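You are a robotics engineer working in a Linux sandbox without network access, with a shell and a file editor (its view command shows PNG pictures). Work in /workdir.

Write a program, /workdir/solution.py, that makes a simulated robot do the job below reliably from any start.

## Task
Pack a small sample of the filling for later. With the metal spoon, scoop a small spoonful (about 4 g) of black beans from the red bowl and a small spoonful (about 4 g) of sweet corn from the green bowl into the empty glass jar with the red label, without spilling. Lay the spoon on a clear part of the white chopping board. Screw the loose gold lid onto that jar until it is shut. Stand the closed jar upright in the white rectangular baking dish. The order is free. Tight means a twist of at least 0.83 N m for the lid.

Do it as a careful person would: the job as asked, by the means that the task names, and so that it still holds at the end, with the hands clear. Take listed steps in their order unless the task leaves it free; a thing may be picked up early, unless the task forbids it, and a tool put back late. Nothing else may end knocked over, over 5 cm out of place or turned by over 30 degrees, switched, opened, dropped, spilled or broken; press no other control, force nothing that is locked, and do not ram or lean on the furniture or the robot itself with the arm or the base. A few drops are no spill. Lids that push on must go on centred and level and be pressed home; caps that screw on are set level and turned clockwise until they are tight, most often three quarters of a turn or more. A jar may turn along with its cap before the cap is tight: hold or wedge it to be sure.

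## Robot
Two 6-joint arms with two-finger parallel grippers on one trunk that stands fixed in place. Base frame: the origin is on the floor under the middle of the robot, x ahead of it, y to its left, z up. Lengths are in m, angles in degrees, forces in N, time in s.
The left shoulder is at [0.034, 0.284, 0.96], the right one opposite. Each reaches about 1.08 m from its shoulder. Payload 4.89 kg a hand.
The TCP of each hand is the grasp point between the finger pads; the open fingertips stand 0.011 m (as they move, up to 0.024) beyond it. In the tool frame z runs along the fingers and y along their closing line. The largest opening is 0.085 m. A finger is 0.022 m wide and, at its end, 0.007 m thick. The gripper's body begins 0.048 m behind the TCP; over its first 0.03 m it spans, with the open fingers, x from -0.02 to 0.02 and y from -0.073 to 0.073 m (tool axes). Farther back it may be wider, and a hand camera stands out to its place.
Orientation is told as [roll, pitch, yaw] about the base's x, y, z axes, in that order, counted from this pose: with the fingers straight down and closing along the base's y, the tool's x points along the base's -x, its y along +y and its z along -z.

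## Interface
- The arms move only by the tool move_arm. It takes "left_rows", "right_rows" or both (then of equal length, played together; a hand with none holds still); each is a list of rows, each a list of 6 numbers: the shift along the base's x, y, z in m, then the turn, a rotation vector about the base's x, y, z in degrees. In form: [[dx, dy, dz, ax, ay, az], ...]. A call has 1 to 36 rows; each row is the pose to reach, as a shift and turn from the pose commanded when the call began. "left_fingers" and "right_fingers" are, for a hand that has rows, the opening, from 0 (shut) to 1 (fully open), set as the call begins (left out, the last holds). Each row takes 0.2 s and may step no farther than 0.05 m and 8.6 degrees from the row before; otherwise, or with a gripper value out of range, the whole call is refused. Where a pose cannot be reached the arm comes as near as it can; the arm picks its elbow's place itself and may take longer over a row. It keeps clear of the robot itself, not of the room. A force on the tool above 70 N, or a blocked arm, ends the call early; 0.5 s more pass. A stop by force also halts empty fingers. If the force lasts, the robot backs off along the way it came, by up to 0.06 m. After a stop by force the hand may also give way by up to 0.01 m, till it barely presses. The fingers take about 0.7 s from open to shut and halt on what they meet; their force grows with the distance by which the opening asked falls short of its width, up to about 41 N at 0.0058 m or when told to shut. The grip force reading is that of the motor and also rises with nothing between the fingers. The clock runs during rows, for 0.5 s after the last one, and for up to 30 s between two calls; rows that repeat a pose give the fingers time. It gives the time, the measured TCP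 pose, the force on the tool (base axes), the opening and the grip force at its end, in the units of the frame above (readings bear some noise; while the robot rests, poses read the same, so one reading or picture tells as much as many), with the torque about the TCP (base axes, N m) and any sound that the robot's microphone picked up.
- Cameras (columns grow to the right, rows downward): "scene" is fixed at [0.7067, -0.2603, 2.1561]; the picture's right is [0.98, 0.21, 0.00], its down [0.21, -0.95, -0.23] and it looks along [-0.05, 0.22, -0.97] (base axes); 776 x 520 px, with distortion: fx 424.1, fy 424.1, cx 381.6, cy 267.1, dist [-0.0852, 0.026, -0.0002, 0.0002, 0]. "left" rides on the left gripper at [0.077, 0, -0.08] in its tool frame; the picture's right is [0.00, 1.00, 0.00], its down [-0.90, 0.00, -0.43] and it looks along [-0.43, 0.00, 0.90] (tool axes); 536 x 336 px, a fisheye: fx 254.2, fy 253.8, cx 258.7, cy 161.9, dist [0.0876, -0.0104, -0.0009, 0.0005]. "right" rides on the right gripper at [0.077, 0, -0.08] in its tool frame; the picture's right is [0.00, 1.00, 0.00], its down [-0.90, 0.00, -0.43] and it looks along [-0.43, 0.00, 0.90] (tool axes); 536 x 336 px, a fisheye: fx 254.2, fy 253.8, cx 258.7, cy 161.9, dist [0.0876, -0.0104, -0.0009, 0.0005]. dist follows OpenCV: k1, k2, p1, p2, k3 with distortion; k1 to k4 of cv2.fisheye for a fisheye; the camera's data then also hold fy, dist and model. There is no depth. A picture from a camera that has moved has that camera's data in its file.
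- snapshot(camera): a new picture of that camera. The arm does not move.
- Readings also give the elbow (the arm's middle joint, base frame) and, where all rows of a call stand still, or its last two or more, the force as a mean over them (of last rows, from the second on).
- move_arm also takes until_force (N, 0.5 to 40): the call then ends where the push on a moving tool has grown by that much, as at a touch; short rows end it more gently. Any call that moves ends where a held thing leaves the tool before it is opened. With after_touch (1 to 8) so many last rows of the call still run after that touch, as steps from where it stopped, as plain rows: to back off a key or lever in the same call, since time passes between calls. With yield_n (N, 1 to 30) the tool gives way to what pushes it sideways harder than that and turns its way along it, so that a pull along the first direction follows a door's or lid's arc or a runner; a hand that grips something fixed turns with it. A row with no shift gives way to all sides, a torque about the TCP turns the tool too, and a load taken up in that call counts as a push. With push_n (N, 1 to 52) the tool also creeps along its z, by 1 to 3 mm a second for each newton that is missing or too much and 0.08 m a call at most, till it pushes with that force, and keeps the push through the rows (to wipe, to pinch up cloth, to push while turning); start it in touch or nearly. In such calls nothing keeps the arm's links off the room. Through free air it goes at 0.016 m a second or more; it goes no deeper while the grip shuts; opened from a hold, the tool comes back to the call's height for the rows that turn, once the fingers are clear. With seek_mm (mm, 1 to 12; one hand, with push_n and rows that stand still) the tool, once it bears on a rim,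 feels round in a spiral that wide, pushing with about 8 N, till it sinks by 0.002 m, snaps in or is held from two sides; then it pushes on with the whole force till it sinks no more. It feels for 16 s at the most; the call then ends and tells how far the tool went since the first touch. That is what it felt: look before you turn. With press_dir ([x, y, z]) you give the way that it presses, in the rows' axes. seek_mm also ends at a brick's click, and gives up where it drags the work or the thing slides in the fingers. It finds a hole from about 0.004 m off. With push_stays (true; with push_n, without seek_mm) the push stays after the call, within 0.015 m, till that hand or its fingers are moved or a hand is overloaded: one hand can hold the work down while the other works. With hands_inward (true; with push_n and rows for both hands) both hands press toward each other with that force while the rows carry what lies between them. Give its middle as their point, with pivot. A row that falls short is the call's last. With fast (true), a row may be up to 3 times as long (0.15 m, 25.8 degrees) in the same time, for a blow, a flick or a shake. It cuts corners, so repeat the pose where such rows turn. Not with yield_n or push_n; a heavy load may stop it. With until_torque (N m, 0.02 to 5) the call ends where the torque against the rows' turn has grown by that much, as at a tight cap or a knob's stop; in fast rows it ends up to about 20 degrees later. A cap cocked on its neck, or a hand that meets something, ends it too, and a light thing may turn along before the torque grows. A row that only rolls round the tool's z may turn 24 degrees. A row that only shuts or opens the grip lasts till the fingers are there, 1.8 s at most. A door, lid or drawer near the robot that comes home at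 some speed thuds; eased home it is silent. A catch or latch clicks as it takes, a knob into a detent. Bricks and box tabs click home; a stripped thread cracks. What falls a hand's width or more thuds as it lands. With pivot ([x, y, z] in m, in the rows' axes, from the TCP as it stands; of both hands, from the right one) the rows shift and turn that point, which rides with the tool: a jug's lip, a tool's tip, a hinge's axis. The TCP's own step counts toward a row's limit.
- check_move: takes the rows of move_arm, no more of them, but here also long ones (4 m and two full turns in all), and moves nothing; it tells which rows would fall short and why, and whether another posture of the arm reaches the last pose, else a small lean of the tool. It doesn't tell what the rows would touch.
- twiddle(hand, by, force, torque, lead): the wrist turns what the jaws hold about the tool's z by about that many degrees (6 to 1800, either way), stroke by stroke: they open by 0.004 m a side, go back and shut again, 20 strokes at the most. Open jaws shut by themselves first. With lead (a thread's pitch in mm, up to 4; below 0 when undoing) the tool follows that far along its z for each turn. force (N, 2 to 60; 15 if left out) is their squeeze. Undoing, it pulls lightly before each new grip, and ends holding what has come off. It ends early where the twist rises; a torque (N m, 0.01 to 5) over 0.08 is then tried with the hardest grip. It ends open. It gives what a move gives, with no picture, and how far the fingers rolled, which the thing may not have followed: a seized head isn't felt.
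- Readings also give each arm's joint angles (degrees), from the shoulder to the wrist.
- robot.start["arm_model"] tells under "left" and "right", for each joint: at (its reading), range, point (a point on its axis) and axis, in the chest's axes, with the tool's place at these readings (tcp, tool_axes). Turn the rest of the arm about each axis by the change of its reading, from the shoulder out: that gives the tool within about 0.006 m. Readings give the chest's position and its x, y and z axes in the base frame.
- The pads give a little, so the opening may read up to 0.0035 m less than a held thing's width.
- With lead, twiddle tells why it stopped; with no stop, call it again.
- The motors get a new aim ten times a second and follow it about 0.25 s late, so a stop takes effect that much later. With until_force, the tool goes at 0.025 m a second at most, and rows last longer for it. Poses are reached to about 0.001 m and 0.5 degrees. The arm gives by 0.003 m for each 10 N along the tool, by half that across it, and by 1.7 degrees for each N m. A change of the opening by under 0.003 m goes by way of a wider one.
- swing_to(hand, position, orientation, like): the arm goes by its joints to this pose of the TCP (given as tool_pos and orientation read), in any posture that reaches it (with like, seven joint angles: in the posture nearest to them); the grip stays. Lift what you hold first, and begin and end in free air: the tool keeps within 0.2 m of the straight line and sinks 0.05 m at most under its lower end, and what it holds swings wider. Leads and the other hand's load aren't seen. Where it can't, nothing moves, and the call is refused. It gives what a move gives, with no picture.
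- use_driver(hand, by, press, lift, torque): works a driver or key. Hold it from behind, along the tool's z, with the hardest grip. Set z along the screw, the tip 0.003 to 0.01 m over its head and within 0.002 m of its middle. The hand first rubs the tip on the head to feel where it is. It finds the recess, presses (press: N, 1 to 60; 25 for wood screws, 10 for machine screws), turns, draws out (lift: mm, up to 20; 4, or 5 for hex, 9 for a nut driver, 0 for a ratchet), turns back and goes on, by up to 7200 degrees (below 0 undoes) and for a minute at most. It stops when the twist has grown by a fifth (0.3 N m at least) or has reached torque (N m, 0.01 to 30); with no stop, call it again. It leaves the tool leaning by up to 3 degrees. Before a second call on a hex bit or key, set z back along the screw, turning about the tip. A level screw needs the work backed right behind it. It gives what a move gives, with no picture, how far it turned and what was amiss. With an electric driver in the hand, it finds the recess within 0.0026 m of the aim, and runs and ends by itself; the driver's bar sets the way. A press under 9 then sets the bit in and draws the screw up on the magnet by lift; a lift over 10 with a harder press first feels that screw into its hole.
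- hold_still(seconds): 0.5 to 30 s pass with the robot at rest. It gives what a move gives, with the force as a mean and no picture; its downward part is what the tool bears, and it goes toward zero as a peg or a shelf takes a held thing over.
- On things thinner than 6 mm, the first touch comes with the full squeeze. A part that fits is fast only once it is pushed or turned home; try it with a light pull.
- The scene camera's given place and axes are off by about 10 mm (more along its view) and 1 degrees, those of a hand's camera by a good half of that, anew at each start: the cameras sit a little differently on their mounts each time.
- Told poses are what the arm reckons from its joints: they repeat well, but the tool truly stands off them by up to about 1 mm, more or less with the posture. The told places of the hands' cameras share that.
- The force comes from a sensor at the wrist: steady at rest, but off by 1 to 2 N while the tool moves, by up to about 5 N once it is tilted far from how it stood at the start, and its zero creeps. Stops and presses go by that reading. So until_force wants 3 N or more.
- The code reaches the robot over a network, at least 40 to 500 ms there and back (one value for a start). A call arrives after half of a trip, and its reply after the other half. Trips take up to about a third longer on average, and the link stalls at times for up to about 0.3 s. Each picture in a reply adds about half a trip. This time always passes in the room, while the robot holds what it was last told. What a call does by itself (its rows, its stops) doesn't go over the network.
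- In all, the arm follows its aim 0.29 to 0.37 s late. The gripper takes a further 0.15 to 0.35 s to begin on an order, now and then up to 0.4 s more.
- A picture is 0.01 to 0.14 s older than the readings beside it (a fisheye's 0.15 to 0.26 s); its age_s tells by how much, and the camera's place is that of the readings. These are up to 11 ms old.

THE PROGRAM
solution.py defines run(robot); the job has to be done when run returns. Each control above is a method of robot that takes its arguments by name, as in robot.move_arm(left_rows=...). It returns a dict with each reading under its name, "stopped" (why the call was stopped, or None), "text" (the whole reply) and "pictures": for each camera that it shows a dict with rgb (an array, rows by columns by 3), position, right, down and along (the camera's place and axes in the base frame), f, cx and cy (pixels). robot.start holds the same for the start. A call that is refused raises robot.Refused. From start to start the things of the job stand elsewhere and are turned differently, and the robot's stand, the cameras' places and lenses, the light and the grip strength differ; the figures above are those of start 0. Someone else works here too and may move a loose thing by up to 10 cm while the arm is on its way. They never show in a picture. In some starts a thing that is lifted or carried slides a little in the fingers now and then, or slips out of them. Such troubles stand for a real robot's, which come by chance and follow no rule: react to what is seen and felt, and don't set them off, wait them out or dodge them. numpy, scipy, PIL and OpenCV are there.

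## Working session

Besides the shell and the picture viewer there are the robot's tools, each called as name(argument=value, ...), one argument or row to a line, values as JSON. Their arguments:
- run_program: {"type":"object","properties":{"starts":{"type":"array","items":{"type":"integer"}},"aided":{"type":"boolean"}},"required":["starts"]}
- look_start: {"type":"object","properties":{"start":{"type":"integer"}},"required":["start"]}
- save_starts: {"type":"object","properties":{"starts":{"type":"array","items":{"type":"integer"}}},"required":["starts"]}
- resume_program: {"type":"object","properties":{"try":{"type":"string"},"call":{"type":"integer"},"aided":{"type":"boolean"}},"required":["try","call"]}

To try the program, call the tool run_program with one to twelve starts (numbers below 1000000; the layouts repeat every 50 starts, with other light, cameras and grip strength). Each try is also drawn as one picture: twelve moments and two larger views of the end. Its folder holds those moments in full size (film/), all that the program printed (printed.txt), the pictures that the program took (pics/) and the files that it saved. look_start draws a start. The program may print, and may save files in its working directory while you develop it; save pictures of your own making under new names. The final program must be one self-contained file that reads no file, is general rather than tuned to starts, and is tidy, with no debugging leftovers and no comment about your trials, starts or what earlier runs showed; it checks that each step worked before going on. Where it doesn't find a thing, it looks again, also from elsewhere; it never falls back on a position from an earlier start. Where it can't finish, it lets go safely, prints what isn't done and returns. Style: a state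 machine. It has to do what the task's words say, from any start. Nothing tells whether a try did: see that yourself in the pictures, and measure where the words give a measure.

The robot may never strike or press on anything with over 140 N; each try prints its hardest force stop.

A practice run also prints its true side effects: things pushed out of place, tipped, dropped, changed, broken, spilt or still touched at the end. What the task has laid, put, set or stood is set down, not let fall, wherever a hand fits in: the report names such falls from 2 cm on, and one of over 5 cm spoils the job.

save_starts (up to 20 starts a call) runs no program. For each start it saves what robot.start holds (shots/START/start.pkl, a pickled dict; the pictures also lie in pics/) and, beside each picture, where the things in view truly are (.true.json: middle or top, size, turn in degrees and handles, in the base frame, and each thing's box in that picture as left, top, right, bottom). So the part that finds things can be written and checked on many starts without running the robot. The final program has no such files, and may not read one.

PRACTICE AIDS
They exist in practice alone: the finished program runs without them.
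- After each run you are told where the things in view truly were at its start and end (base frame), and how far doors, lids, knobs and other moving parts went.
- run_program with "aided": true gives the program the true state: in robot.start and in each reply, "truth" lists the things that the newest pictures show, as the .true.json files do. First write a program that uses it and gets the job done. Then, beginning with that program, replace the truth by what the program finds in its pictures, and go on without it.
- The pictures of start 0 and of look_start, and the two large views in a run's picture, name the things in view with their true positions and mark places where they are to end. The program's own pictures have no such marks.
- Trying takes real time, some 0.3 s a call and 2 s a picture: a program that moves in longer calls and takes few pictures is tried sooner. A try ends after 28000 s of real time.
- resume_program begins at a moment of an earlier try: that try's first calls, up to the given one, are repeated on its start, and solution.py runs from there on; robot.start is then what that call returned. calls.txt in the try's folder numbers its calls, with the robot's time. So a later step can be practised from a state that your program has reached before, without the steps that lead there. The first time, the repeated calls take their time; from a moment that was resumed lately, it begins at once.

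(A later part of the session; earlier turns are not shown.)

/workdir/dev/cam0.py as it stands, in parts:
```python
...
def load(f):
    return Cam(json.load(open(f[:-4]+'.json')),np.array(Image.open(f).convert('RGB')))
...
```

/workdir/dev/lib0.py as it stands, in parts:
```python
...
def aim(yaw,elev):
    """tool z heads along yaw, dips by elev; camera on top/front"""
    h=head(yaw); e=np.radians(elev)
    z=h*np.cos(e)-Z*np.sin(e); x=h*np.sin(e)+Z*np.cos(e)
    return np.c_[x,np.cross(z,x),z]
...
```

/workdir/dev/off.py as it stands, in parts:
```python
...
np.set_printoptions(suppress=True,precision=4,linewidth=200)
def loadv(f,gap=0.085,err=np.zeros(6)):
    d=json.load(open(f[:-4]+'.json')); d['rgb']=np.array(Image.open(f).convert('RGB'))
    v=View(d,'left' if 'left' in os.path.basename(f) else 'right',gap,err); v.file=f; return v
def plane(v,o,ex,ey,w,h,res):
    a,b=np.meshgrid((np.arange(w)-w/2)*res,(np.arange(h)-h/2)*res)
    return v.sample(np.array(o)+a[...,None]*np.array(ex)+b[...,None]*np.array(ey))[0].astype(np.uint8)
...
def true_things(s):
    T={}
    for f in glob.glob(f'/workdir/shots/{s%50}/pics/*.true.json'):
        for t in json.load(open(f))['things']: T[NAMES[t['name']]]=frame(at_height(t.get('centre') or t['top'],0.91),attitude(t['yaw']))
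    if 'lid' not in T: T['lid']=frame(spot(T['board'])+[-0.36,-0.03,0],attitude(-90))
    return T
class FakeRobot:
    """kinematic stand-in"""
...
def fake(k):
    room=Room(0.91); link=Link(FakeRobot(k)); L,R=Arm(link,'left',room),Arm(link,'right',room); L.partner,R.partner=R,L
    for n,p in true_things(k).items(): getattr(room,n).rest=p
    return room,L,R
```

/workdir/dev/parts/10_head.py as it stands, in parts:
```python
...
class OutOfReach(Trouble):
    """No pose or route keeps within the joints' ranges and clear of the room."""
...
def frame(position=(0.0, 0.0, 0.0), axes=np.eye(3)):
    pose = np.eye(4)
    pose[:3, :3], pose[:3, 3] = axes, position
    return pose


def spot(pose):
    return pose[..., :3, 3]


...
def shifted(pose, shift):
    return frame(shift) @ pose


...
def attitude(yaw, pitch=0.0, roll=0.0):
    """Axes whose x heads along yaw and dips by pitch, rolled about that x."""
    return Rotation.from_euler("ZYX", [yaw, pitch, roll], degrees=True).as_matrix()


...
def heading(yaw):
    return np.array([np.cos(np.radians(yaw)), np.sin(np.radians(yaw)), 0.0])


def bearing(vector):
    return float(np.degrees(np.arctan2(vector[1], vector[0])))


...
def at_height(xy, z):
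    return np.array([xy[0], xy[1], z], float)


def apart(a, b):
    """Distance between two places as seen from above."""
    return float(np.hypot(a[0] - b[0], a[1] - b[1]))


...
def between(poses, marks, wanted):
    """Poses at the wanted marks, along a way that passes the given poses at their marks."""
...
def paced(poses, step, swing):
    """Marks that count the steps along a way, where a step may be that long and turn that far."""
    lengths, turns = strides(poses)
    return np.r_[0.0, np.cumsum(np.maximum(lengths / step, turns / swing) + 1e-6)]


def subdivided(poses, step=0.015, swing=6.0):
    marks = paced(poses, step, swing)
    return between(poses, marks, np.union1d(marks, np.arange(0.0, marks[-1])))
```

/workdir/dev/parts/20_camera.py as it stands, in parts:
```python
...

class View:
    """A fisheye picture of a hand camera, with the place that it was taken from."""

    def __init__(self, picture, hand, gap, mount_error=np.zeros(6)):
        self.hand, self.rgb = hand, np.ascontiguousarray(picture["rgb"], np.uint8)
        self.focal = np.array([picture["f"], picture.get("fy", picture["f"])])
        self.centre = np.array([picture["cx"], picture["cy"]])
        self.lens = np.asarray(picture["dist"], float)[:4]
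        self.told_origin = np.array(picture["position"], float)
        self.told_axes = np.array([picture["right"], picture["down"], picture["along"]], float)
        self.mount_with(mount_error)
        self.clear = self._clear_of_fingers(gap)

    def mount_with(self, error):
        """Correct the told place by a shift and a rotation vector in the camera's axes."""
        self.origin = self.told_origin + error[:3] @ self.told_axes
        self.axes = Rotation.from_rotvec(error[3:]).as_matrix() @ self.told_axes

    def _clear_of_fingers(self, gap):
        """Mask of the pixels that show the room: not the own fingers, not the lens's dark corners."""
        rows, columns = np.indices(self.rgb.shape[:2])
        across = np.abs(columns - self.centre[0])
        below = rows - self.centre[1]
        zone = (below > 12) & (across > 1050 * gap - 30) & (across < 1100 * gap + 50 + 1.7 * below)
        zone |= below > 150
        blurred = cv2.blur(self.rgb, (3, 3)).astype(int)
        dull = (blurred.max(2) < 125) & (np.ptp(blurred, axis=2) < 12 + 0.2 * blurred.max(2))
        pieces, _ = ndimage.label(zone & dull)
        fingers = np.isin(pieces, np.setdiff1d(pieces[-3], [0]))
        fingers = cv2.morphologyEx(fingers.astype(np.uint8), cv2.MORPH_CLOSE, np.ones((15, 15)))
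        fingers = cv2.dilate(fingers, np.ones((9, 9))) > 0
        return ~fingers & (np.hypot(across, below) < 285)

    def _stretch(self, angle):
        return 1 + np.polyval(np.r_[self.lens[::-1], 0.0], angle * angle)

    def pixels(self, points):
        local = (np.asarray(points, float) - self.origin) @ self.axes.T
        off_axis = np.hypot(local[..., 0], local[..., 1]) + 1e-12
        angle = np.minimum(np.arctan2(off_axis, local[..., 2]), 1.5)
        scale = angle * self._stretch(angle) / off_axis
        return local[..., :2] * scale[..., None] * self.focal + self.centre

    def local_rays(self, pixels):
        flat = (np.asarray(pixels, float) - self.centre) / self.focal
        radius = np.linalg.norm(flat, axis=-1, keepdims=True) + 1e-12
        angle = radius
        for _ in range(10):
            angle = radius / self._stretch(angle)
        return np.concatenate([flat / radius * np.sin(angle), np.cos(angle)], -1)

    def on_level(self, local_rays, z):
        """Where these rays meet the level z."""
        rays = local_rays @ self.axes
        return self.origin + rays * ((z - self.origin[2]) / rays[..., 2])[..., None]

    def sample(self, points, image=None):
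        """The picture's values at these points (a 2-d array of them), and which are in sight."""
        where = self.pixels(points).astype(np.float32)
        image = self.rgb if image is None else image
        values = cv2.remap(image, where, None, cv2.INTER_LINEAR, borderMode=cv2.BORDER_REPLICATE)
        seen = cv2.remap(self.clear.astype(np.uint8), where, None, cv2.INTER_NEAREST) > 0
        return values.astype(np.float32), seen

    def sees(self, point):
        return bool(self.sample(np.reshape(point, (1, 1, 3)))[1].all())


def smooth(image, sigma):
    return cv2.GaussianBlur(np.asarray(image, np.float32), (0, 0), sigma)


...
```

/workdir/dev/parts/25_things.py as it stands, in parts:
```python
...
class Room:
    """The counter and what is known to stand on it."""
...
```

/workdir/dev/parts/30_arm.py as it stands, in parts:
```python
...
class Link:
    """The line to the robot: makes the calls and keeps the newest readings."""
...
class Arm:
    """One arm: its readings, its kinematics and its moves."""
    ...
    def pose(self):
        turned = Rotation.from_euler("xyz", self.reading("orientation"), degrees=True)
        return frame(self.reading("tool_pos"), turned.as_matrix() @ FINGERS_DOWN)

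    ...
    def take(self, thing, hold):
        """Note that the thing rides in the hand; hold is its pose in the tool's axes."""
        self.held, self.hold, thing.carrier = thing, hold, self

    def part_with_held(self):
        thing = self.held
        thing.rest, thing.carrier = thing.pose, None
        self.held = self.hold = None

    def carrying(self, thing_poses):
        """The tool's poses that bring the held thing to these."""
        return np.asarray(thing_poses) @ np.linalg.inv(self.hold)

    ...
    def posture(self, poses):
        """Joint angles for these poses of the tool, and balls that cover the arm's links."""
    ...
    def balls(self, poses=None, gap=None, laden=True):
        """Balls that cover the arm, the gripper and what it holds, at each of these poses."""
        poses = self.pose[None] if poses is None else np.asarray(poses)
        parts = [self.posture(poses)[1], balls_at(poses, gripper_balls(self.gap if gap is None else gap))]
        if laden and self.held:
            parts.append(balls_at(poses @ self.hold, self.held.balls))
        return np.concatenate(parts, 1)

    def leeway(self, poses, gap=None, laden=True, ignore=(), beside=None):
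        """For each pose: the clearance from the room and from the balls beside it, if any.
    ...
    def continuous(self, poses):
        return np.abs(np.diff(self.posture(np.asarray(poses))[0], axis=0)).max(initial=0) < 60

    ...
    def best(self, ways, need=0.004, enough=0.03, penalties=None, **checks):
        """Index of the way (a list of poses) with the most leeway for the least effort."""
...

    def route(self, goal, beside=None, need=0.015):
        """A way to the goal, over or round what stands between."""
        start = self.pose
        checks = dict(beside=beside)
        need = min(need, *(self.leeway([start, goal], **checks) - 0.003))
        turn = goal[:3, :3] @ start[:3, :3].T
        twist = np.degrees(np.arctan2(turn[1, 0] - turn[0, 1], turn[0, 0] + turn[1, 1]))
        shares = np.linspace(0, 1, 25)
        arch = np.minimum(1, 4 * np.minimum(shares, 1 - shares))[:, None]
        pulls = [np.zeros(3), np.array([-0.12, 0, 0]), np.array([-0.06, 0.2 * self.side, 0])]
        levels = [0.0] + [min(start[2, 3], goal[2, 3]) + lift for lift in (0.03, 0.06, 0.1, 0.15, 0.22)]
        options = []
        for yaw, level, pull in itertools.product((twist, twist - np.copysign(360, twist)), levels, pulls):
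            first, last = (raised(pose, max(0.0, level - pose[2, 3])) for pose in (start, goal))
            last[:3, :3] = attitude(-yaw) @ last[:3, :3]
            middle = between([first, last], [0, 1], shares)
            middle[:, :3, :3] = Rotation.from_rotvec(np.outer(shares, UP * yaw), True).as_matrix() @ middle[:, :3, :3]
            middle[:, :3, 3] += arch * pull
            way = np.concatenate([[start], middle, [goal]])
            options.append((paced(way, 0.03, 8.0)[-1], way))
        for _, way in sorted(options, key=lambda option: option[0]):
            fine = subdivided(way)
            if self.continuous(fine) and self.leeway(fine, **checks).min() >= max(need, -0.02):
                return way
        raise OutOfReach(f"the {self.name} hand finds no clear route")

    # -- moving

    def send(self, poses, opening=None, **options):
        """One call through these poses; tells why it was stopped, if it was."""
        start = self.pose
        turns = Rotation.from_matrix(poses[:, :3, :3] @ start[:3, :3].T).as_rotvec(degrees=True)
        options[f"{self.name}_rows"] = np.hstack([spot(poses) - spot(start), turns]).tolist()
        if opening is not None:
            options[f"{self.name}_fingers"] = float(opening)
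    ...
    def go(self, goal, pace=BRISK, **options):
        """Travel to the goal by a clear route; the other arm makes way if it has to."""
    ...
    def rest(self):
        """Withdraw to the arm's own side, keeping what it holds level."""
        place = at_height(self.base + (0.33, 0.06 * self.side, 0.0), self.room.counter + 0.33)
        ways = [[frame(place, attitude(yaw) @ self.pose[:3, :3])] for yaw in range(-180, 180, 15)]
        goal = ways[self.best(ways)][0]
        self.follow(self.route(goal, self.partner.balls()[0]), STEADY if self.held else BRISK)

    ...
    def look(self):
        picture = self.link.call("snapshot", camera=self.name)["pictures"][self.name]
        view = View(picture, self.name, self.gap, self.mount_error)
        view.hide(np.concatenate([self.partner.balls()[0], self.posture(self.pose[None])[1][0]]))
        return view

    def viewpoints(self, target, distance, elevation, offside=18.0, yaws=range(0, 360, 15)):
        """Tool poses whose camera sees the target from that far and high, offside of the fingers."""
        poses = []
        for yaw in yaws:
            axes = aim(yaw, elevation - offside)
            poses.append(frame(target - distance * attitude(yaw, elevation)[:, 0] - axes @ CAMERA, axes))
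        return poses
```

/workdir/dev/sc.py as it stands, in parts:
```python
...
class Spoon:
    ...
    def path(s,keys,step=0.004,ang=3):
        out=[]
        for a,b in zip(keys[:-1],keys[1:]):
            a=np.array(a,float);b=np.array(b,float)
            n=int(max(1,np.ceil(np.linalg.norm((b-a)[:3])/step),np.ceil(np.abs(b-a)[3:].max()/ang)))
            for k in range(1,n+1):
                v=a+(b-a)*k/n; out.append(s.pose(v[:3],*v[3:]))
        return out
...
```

```bash
cd /workdir; cat > /tmp/t1.py <<'E'
import sys; sys.path.insert(0,'/workdir/dev')
exec(open('/workdir/dev/off.py').read())
TIP=frame((0.0945,0,0.014))
def hold(g): return np.linalg.inv(frame((-0.078,0,0.003),aim(0,g))@frame((0,0,-PAD_MIDDLE)))
for k in range(20):
    room,L,R=fake(k); out=f'{k:2d} d={apart(room.beans.place,R.base):.3f} '
    for g in (15,20,25):
        R.take(room.spoon,hold(g))
        res=[]
        for keys in (((0.025,1.02,15),(0.045,0.96,20),(-0.003,0.935,52)),((0.025,1.02,20),(0.045,0.96,25),(-0.003,0.938,45)),((-0.003,0.935,52),),((0.045,0.96,20),),((0.025,1.02,15),)):
            b=room.beans
            ways=[R.carrying([frame(at_height(b.place+heading(y)*u,z),attitude(y,p))@np.linalg.inv(TIP) for u,z,p in keys]) for y in range(0,360,5)]
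            res.append(sum(R.leeway(w,gap=0.012,laden=False).min()>0.008 for w in ways))
        out+=f'| g{g} '+' '.join(f'{x:2d}' for x in res)
    R.part_with_held()
    print(out)
E
python3 /tmp/t1.py
```

```text
 0 d=0.775 | g15 21 22 26 24 23| g20 22 22 26 24 24| g25 22 22 28 25 24
 1 d=0.824 | g15 17 19 24 21 19| g20 19 18 25 21 21| g25 19 17 25 21 21
 2 d=0.910 | g15 22 25 25 27 24| g20 23 25 24 29 26| g25 23 25 23 28 27
 3 d=0.790 | g15 20 20 26 22 23| g20 20 20 27 22 24| g25 20 20 28 22 24
 4 d=0.773 | g15 22 22 38 23 24| g20 22 23 38 24 24| g25 23 23 40 25 25
 5 d=0.887 | g15 26 27 26 29 27| g20 25 27 25 29 27| g25 25 26 25 29 27
 6 d=0.789 | g15 20 20 28 22 22| g20 21 20 28 23 23| g25 21 21 30 24 23
 7 d=0.806 | g15 26 31 35 28 30| g20 30 33 35 32 32| g25 33 33 35 35 33
 8 d=0.947 | g15 17 22 20 24 22| g20 19 21 19 25 25| g25 17 20 17 25 24
 9 d=0.836 | g15 20 19 27 22 23| g20 20 19 27 22 22| g25 21 18 27 21 24
10 d=0.945 | g15 11 14 21 14 14| g20 11 15 19 16 16| g25 12 14 18 16 18
11 d=0.867 | g15 16 18 29 18 17| g20 18 17 29 19 19| g25 17 17 28 19 19
12 d=0.926 | g15 17 21 23 21 21| g20 16 21 22 22 21| g25 14 23 20 23 20
13 d=0.840 | g15 19 19 24 20 21| g20 19 19 24 21 22| g25 19 19 24 21 22
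14 d=0.893 | g15 24 26 27 26 27| g20 24 26 25 28 27| g25 24 27 25 29 27
15 d=0.817 | g15 22 20 29 24 23| g20 22 20 30 24 23| g25 20 20 33 22 23
16 d=0.872 | g15 27 27 27 29 28| g20 27 27 27 29 29| g25 27 27 27 29 29
17 d=0.718 | g15 36 37 44 40 36| g20 37 38 46 40 37| g25 38 38 48 40 38
18 d=0.880 | g15 22 24 28 24 23| g20 22 27 27 28 24| g25 22 28 26 30 25
19 d=0.757 | g15 31 30 37 32 32| g20 30 31 38 31 32| g25 31 31 38 33 33
```

```bash
cd /workdir; python3 - <<'E'
f='dev/parts/20_camera.py'; s=open(f).read()
a=s.index('class View:'); b=s.index('def smooth(')
s=s[:a]+'''class View:
    """A fisheye picture of a hand camera, with the place that it was taken from."""

    def __init__(self, picture, hand, mount_error, robot_balls):
        self.hand, self.rgb = hand, np.ascontiguousarray(picture["rgb"], np.uint8)
        self.focal = np.array([picture["f"], picture.get("fy", picture["f"])])
        self.centre = np.array([picture["cx"], picture["cy"]])
        self.lens = np.asarray(picture["dist"], float)[:4]
        self.told_origin = np.array(picture["position"], float)
        self.told_axes = np.array([picture["right"], picture["down"], picture["along"]], float)
        self.mount_with(mount_error)
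        self.free_depth = self._free_depth(robot_balls)

    def mount_with(self, error):
        """Correct the told place by a shift and a rotation vector in the camera's axes."""
        self.origin = self.told_origin + error[:3] @ self.told_axes
        self.axes = Rotation.from_rotvec(error[3:]).as_matrix() @ self.told_axes

    def _free_depth(self, balls):
        """For each pixel, how far it sees before the robot or the lens's dark corners are in the way."""
        rows, columns = self.rgb.shape[:2]
        local = self.local_rays(np.moveaxis(np.mgrid[1.5:rows:4, 1.5:columns:4][::-1], 0, -1))
        offsets = balls[:, :3] - self.origin
        distances = np.linalg.norm(offsets, axis=1)
        ahead = local @ self.axes @ offsets.T
        covered = (ahead > 0) & (distances ** 2 - ahead ** 2 < (balls[:, 3] + 0.003) ** 2)
        depth = np.where(covered & (distances > 0.05), distances + balls[:, 3], 9.0).min(-1)
        depth[local[..., 2] < 0.48] = 0
        return cv2.resize(depth.astype(np.float32), (columns, rows), interpolation=cv2.INTER_NEAREST)

    def _stretch(self, angle):
        return 1 + np.polyval(np.r_[self.lens[::-1], 0.0], angle * angle)

    def pixels(self, points):
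        local = (np.asarray(points, float) - self.origin) @ self.axes.T
        off_axis = np.hypot(local[..., 0], local[..., 1]) + 1e-12
        angle = np.minimum(np.arctan2(off_axis, local[..., 2]), 1.5)
        scale = angle * self._stretch(angle) / off_axis
        return local[..., :2] * scale[..., None] * self.focal + self.centre

    def local_rays(self, pixels):
        flat = (np.asarray(pixels, float) - self.centre) / self.focal
        radius = np.linalg.norm(flat, axis=-1, keepdims=True) + 1e-12
        angle = radius
        for _ in range(10):
            angle = radius / self._stretch(angle)
        return np.concatenate([flat / radius * np.sin(angle), np.cos(angle)], -1)

    def on_level(self, local_rays, z):
        """Where these rays meet the level z."""
        rays = local_rays @ self.axes
        return self.origin + rays * ((z - self.origin[2]) / rays[..., 2])[..., None]

    def sample(self, points, image=None):
        """The picture's values at these points (a 2-d array of them), and which are in sight."""
        where = self.pixels(points).astype(np.float32)
        image = self.rgb if image is None else image
        values = cv2.remap(image, where, None, cv2.INTER_LINEAR, borderMode=cv2.BORDER_REPLICATE)
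        free = cv2.remap(self.free_depth, where, None, cv2.INTER_NEAREST)
        return values.astype(np.float32), np.linalg.norm(points - self.origin, axis=-1) < free

    def sees(self, points):
        """The share of these points that are in sight."""
        return float(self.sample(np.reshape(points, (1, -1, 3)))[1].mean())


'''+s[b:]
open(f,'w').write(s)
f='dev/parts/30_arm.py'; s=open(f).read()
a=s.index('        view = View(picture'); b=s.index('    def viewpoints')
s=s[:a]+'''        return View(picture, self.name, self.mount_error, np.concatenate([self.balls()[0], self.partner.balls()[0]]))

'''+s[b:]
open(f,'w').write(s)
f='dev/off.py'; s=open(f).read()
a=s.index('def loadv'); b=s.index('def plane')
s=s[:a]+'''def loadpic(f):
    d=json.load(open(f[:-4]+'.json')); d['rgb']=np.array(Image.open(f).convert('RGB')); return d
def loadrun(d):
    """views of a run, with the log's entries"""
    log=pickle.load(open(glob.glob(d+'/**/log.pkl',recursive=True)[0],'rb')); out=[]
    fs=[f for f in sorted(glob.glob(d+'/pics/*.png')) if 'scene' not in f]
    for e in log['views']:
        for f in fs:
            if e['hand'] in os.path.basename(f) and np.allclose(json.load(open(f[:-4]+'.json'))['position'],e['origin'],atol=1e-6) and np.array(Image.open(f).convert('RGB')).sum()==e['sum']:
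                v=View(loadpic(f),e['hand'],e['err'],e['balls']); v.file=f; v.log=e; v.tag=e['tag']; out.append(v); fs.remove(f); break
        else: print('no picture for',e['tag'])
    return out,log
'''+s[b:]
open(f,'w').write(s)
E
cat > dev/logger.py <<'E'


# ---- development logging
import pickle, time
LOG={'views':[],'events':[]}; TAG=['']; CTX={}
_vinit=View.__init__
def _vlog(self,picture,hand,err,balls):
    _vinit(self,picture,hand,err,balls)
    e=dict(hand=hand,err=np.array(err),balls=balls.astype(np.float32),origin=self.told_origin,sum=int(self.rgb.sum()),tag=TAG[0])
    if 'arms' in CTX:
        for A in CTX['arms']:
            e[A.name]=dict(pose=A.pose,gap=A.gap,hold=A.hold,held=A.held.name if A.held else None)
        r=A.link.readings; e['t']=r['t']; e['truth']=r.get('truth')
        e['belief']={t.name:t.pose for t in A.room.things if t.rest is not None}; e['counter']=A.room.counter
    LOG['views'].append(e); self.index=len(LOG['views'])-1
View.__init__=_vlog
_ainit=Arm.__init__
def _alog(self,*a,**k):
    _ainit(self,*a,**k); CTX.setdefault('arms',[]).append(self)
Arm.__init__=_alog
def dump(): pickle.dump(LOG,open('log.pkl','wb'))
E
cat > dev/collect.py <<'E'
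NAMES={'bean bowl':'beans','corn bowl':'corn','sauce jar':'jar','lid':'lid','spoon':'spoon','chopping board':'board','dish':'dish'}
SURVEY={'left':[((0.56,0.40,0.33),180,90),((0.62,0.42,0.27),270,60),((0.80,0.33,0.31),285,55)],'right':[((0.56,-0.18,0.33),180,90),((0.62,-0.25,0.27),90,60),((0.80,-0.33,0.31),75,55)]}
def run(robot):
  try:
    room=Room(0.91); link=Link(robot); L,R=Arm(link,'left',room),Arm(link,'right',room); L.partner,R.partner=R,L
    def upd():
        for t in link.readings['truth']: getattr(room,NAMES[t['name']]).rest=frame(at_height(t.get('centre') or t['top'],0.91),attitude(t['yaw']))
    TAG[0]='survey'; upd()
    for A in (L,R): View(robot.start['pictures'][A.name],A.name,A.mount_error,np.concatenate([L.balls()[0],R.balls()[0]]))
    for k in range(3):
        for A in (L,R):
            p,y,d=SURVEY[A.name][k]; A.go(frame(np.array(p)+UP*0.91,aim(y,d))); A.look(); upd()
    def peek(A,thing,h,dist,elev,off,tag):
        ps=A.viewpoints(thing.place+UP*h,dist,elev,off)
        try: A.go(ps[A.best([[p] for p in ps],need=0.012)])
        except Trouble as e: print(tag,e); return
        TAG[0]=tag; A.look(); upd()
    peek(R,room.board,0,0.33,70,5,'board')
    peek(R,room.corn,0.05,0.2,72,10,'corn')
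    peek(R,room.lid,0.014,0.2,90,10,'lid')
    R.rest()
    peek(L,room.dish,0.03,0.33,65,5,'dish')
    peek(L,room.jar,0.158,0.16,90,10,'jar')
    peek(L,room.beans,0.05,0.2,72,10,'beans')
    peek(L,room.spoon,0.01,0.24,90,10,'spoon')
    ps=[frame(room.spoon.place+UP*0.07,aim(room.spoon.yaw+d,90)) for d in (0,180)]
    L.go(ps[L.best([[p] for p in ps],penalties=[0,0.1])],opening=0.45); TAG[0]='spoon near'; L.look()
    print('done',link.readings['t'])
  finally: dump()
E
cat dev/parts/*.py dev/logger.py dev/collect.py > solution.py
cat > /tmp/t2.py <<'E'
import sys,os; sys.path.insert(0,'/workdir/dev'); os.chdir('/tmp')
exec(open('/workdir/dev/off.py').read())
exec(open('/workdir/dev/logger.py').read()); exec(open('/workdir/dev/collect.py').read())
INV={v:k for k,v in NAMES.items()}
for k in range(20):
    r=FakeRobot(k); CTX.clear()
    r.start['truth']=[dict(name=INV[n],centre=list(spot(p)),yaw=bearing(p[:3,0])) for n,p in true_things(k).items()]
    r.snapshot=lambda camera:{'pictures':r.start['pictures']}
    t=time.time(); run(r); print(k,r.rows,r.calls,time.time()-t)
E
python3 /tmp/t2.py
```

```text
done 0.0
0 139 15 0.6213645935058594
done 0.0
1 121 15 0.5713281631469727
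done 0.0
2 129 15 0.5859849452972412
done 0.0
3 134 15 0.5665712356567383
done 0.0
4 135 15 0.575934886932373
done 0.0
5 145 15 0.5755746364593506
done 0.0
6 126 15 0.5693175792694092
done 0.0
7 141 15 0.5700416564941406
done 0.0
8 146 15 0.5713860988616943
done 0.0
9 124 15 0.5722167491912842
done 0.0
10 119 15 0.5718803405761719
done 0.0
11 141 15 0.5751845836639404
done 0.0
12 125 15 0.5864567756652832
done 0.0
13 146 15 0.5784924030303955
done 0.0
14 135 15 0.5866167545318604
done 0.0
15 144 15 0.6199805736541748
done 0.0
16 128 15 0.6295857429504395
lid the right hand finds no clear route
done 0.0
17 141 14 0.7653293609619141
done 0.0
18 125 15 0.5928118228912354
done 0.0
19 136 15 0.5919802188873291
```

```bash
cd /workdir; cat >> /tmp/t2.py <<'E'
_r=Arm.route
def dbg(self,goal,beside=None,need=0.015):
    try: return _r(self,goal,beside,need)
    except OutOfReach:
        print(self.name,self.posture(np.array([self.pose,goal]))[0],spot(self.pose),spot(goal),self.leeway([self.pose,goal],beside=beside)); raise
Arm.route=dbg
k=17
r=FakeRobot(k); CTX.clear()
r.start['truth']=[dict(name=INV[n],centre=list(spot(p)),yaw=bearing(p[:3,0])) for n,p in true_things(k).items()]
r.snapshot=lambda camera:{'pictures':r.start['pictures']}
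run(r)
E
sed -i 's/for k in range(20):/for k in range(0):/' /tmp/t2.py; python3 /tmp/t2.py
```

```text
right [[ 13.0164  44.8061  39.08    56.4997  83.9303  11.5362]
 [ -9.9142   2.6775 102.0854  96.5525  84.2716  34.6743]] [ 0.6742 -0.114   1.0434] [ 0.5438 -0.3438  1.0318] [0.0453 0.034 ]
right [[ 13.0164  44.8061  39.08    56.4997  83.9303  11.5362]
 [ -9.9142   2.6775 102.0854  96.5525  84.2716  34.6743]] [ 0.6742 -0.114   1.0434] [ 0.5438 -0.3438  1.0318] [0.0453 0.034 ]
lid the right hand finds no clear route
done 0.0
```

```bash
cd /workdir; python3 - <<'E'
f='dev/parts/30_arm.py'; s=open(f).read()
a=s.index('    def route('); b=s.index('    # -- moving')
s=s[:a]+'''    def route(self, goal, beside=None):
        """The shortest roomy way to the goal, over or round what stands between."""
        start = self.pose
        turn = goal[:3, :3] @ start[:3, :3].T
        twist = np.degrees(np.arctan2(turn[1, 0] - turn[0, 1], turn[0, 0] + turn[1, 1]))
        shares = np.linspace(0, 1, 25)
        arch = np.minimum(1, 4 * np.minimum(shares, 1 - shares))[:, None]
        bulges = [(0, 0, 0), (-0.12, 0, 0), (-0.06, 0.2 * self.side, 0), (0.1, 0, 0.05)]
        levels = [min(start[2, 3], goal[2, 3]) + lift for lift in (0.0, 0.03, 0.06, 0.1, 0.15, 0.22)]

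        def climbed(pose, level, slant):
            return shifted(pose, max(0.0, level - pose[2, 3]) * (UP + slant * heading(bearing(self.base - spot(pose)))))

        ways = []
        for yaw, level, slant, bulge in itertools.product((twist, twist - np.copysign(360, twist)), levels,
                                                          (0.0, 0.7), bulges):
            first, last = climbed(start, level, slant), climbed(goal, level, slant)
            last[:3, :3] = attitude(-yaw) @ last[:3, :3]
            middle = between([first, last], [0, 1], shares)
            middle[:, :3, :3] = Rotation.from_rotvec(np.outer(shares, UP * yaw), True).as_matrix() @ middle[:, :3, :3]
            middle[:, :3, 3] += arch * bulge
            ways.append(np.concatenate([[start], middle, [goal]]))
        at_ends = max(self.leeway([start, goal], beside=beside).min() - 0.003, -0.02)
        best_way, best_room = None, min(0.004, at_ends)
        for way in sorted(ways, key=lambda way: paced(way, 0.03, 8.0)[-1]):
            fine = subdivided(way)
            room = self.leeway(fine, beside=beside).min() if self.continuous(fine) else -1.0
            if room >= min(0.015, at_ends):
                return way
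            if room > best_room:
                best_way, best_room = way, room
        if best_way is None:
            raise OutOfReach(f"the {self.name} hand finds no clear route")
        return best_way

'''+s[b:]
open(f,'w').write(s)
E
python3 /tmp/t2.py; cat dev/parts/*.py dev/logger.py dev/collect.py > solution.py
```

```text
Traceback (most recent call last):
  File "/tmp/t2.py", line 20, in <module>
    run(r)
    ~~~^^^
  File "<string>", line 12, in run
  File "/workdir/dev/parts/30_arm.py", line 235, in go
    way = self.route(goal, self.partner.balls()[0])
  File "/tmp/t2.py", line 12, in dbg
    try: return _r(self,goal,beside,need)
                ~~^^^^^^^^^^^^^^^^^^^^^^^
TypeError: Arm.route() takes from 2 to 3 positional arguments but 4 were given
```

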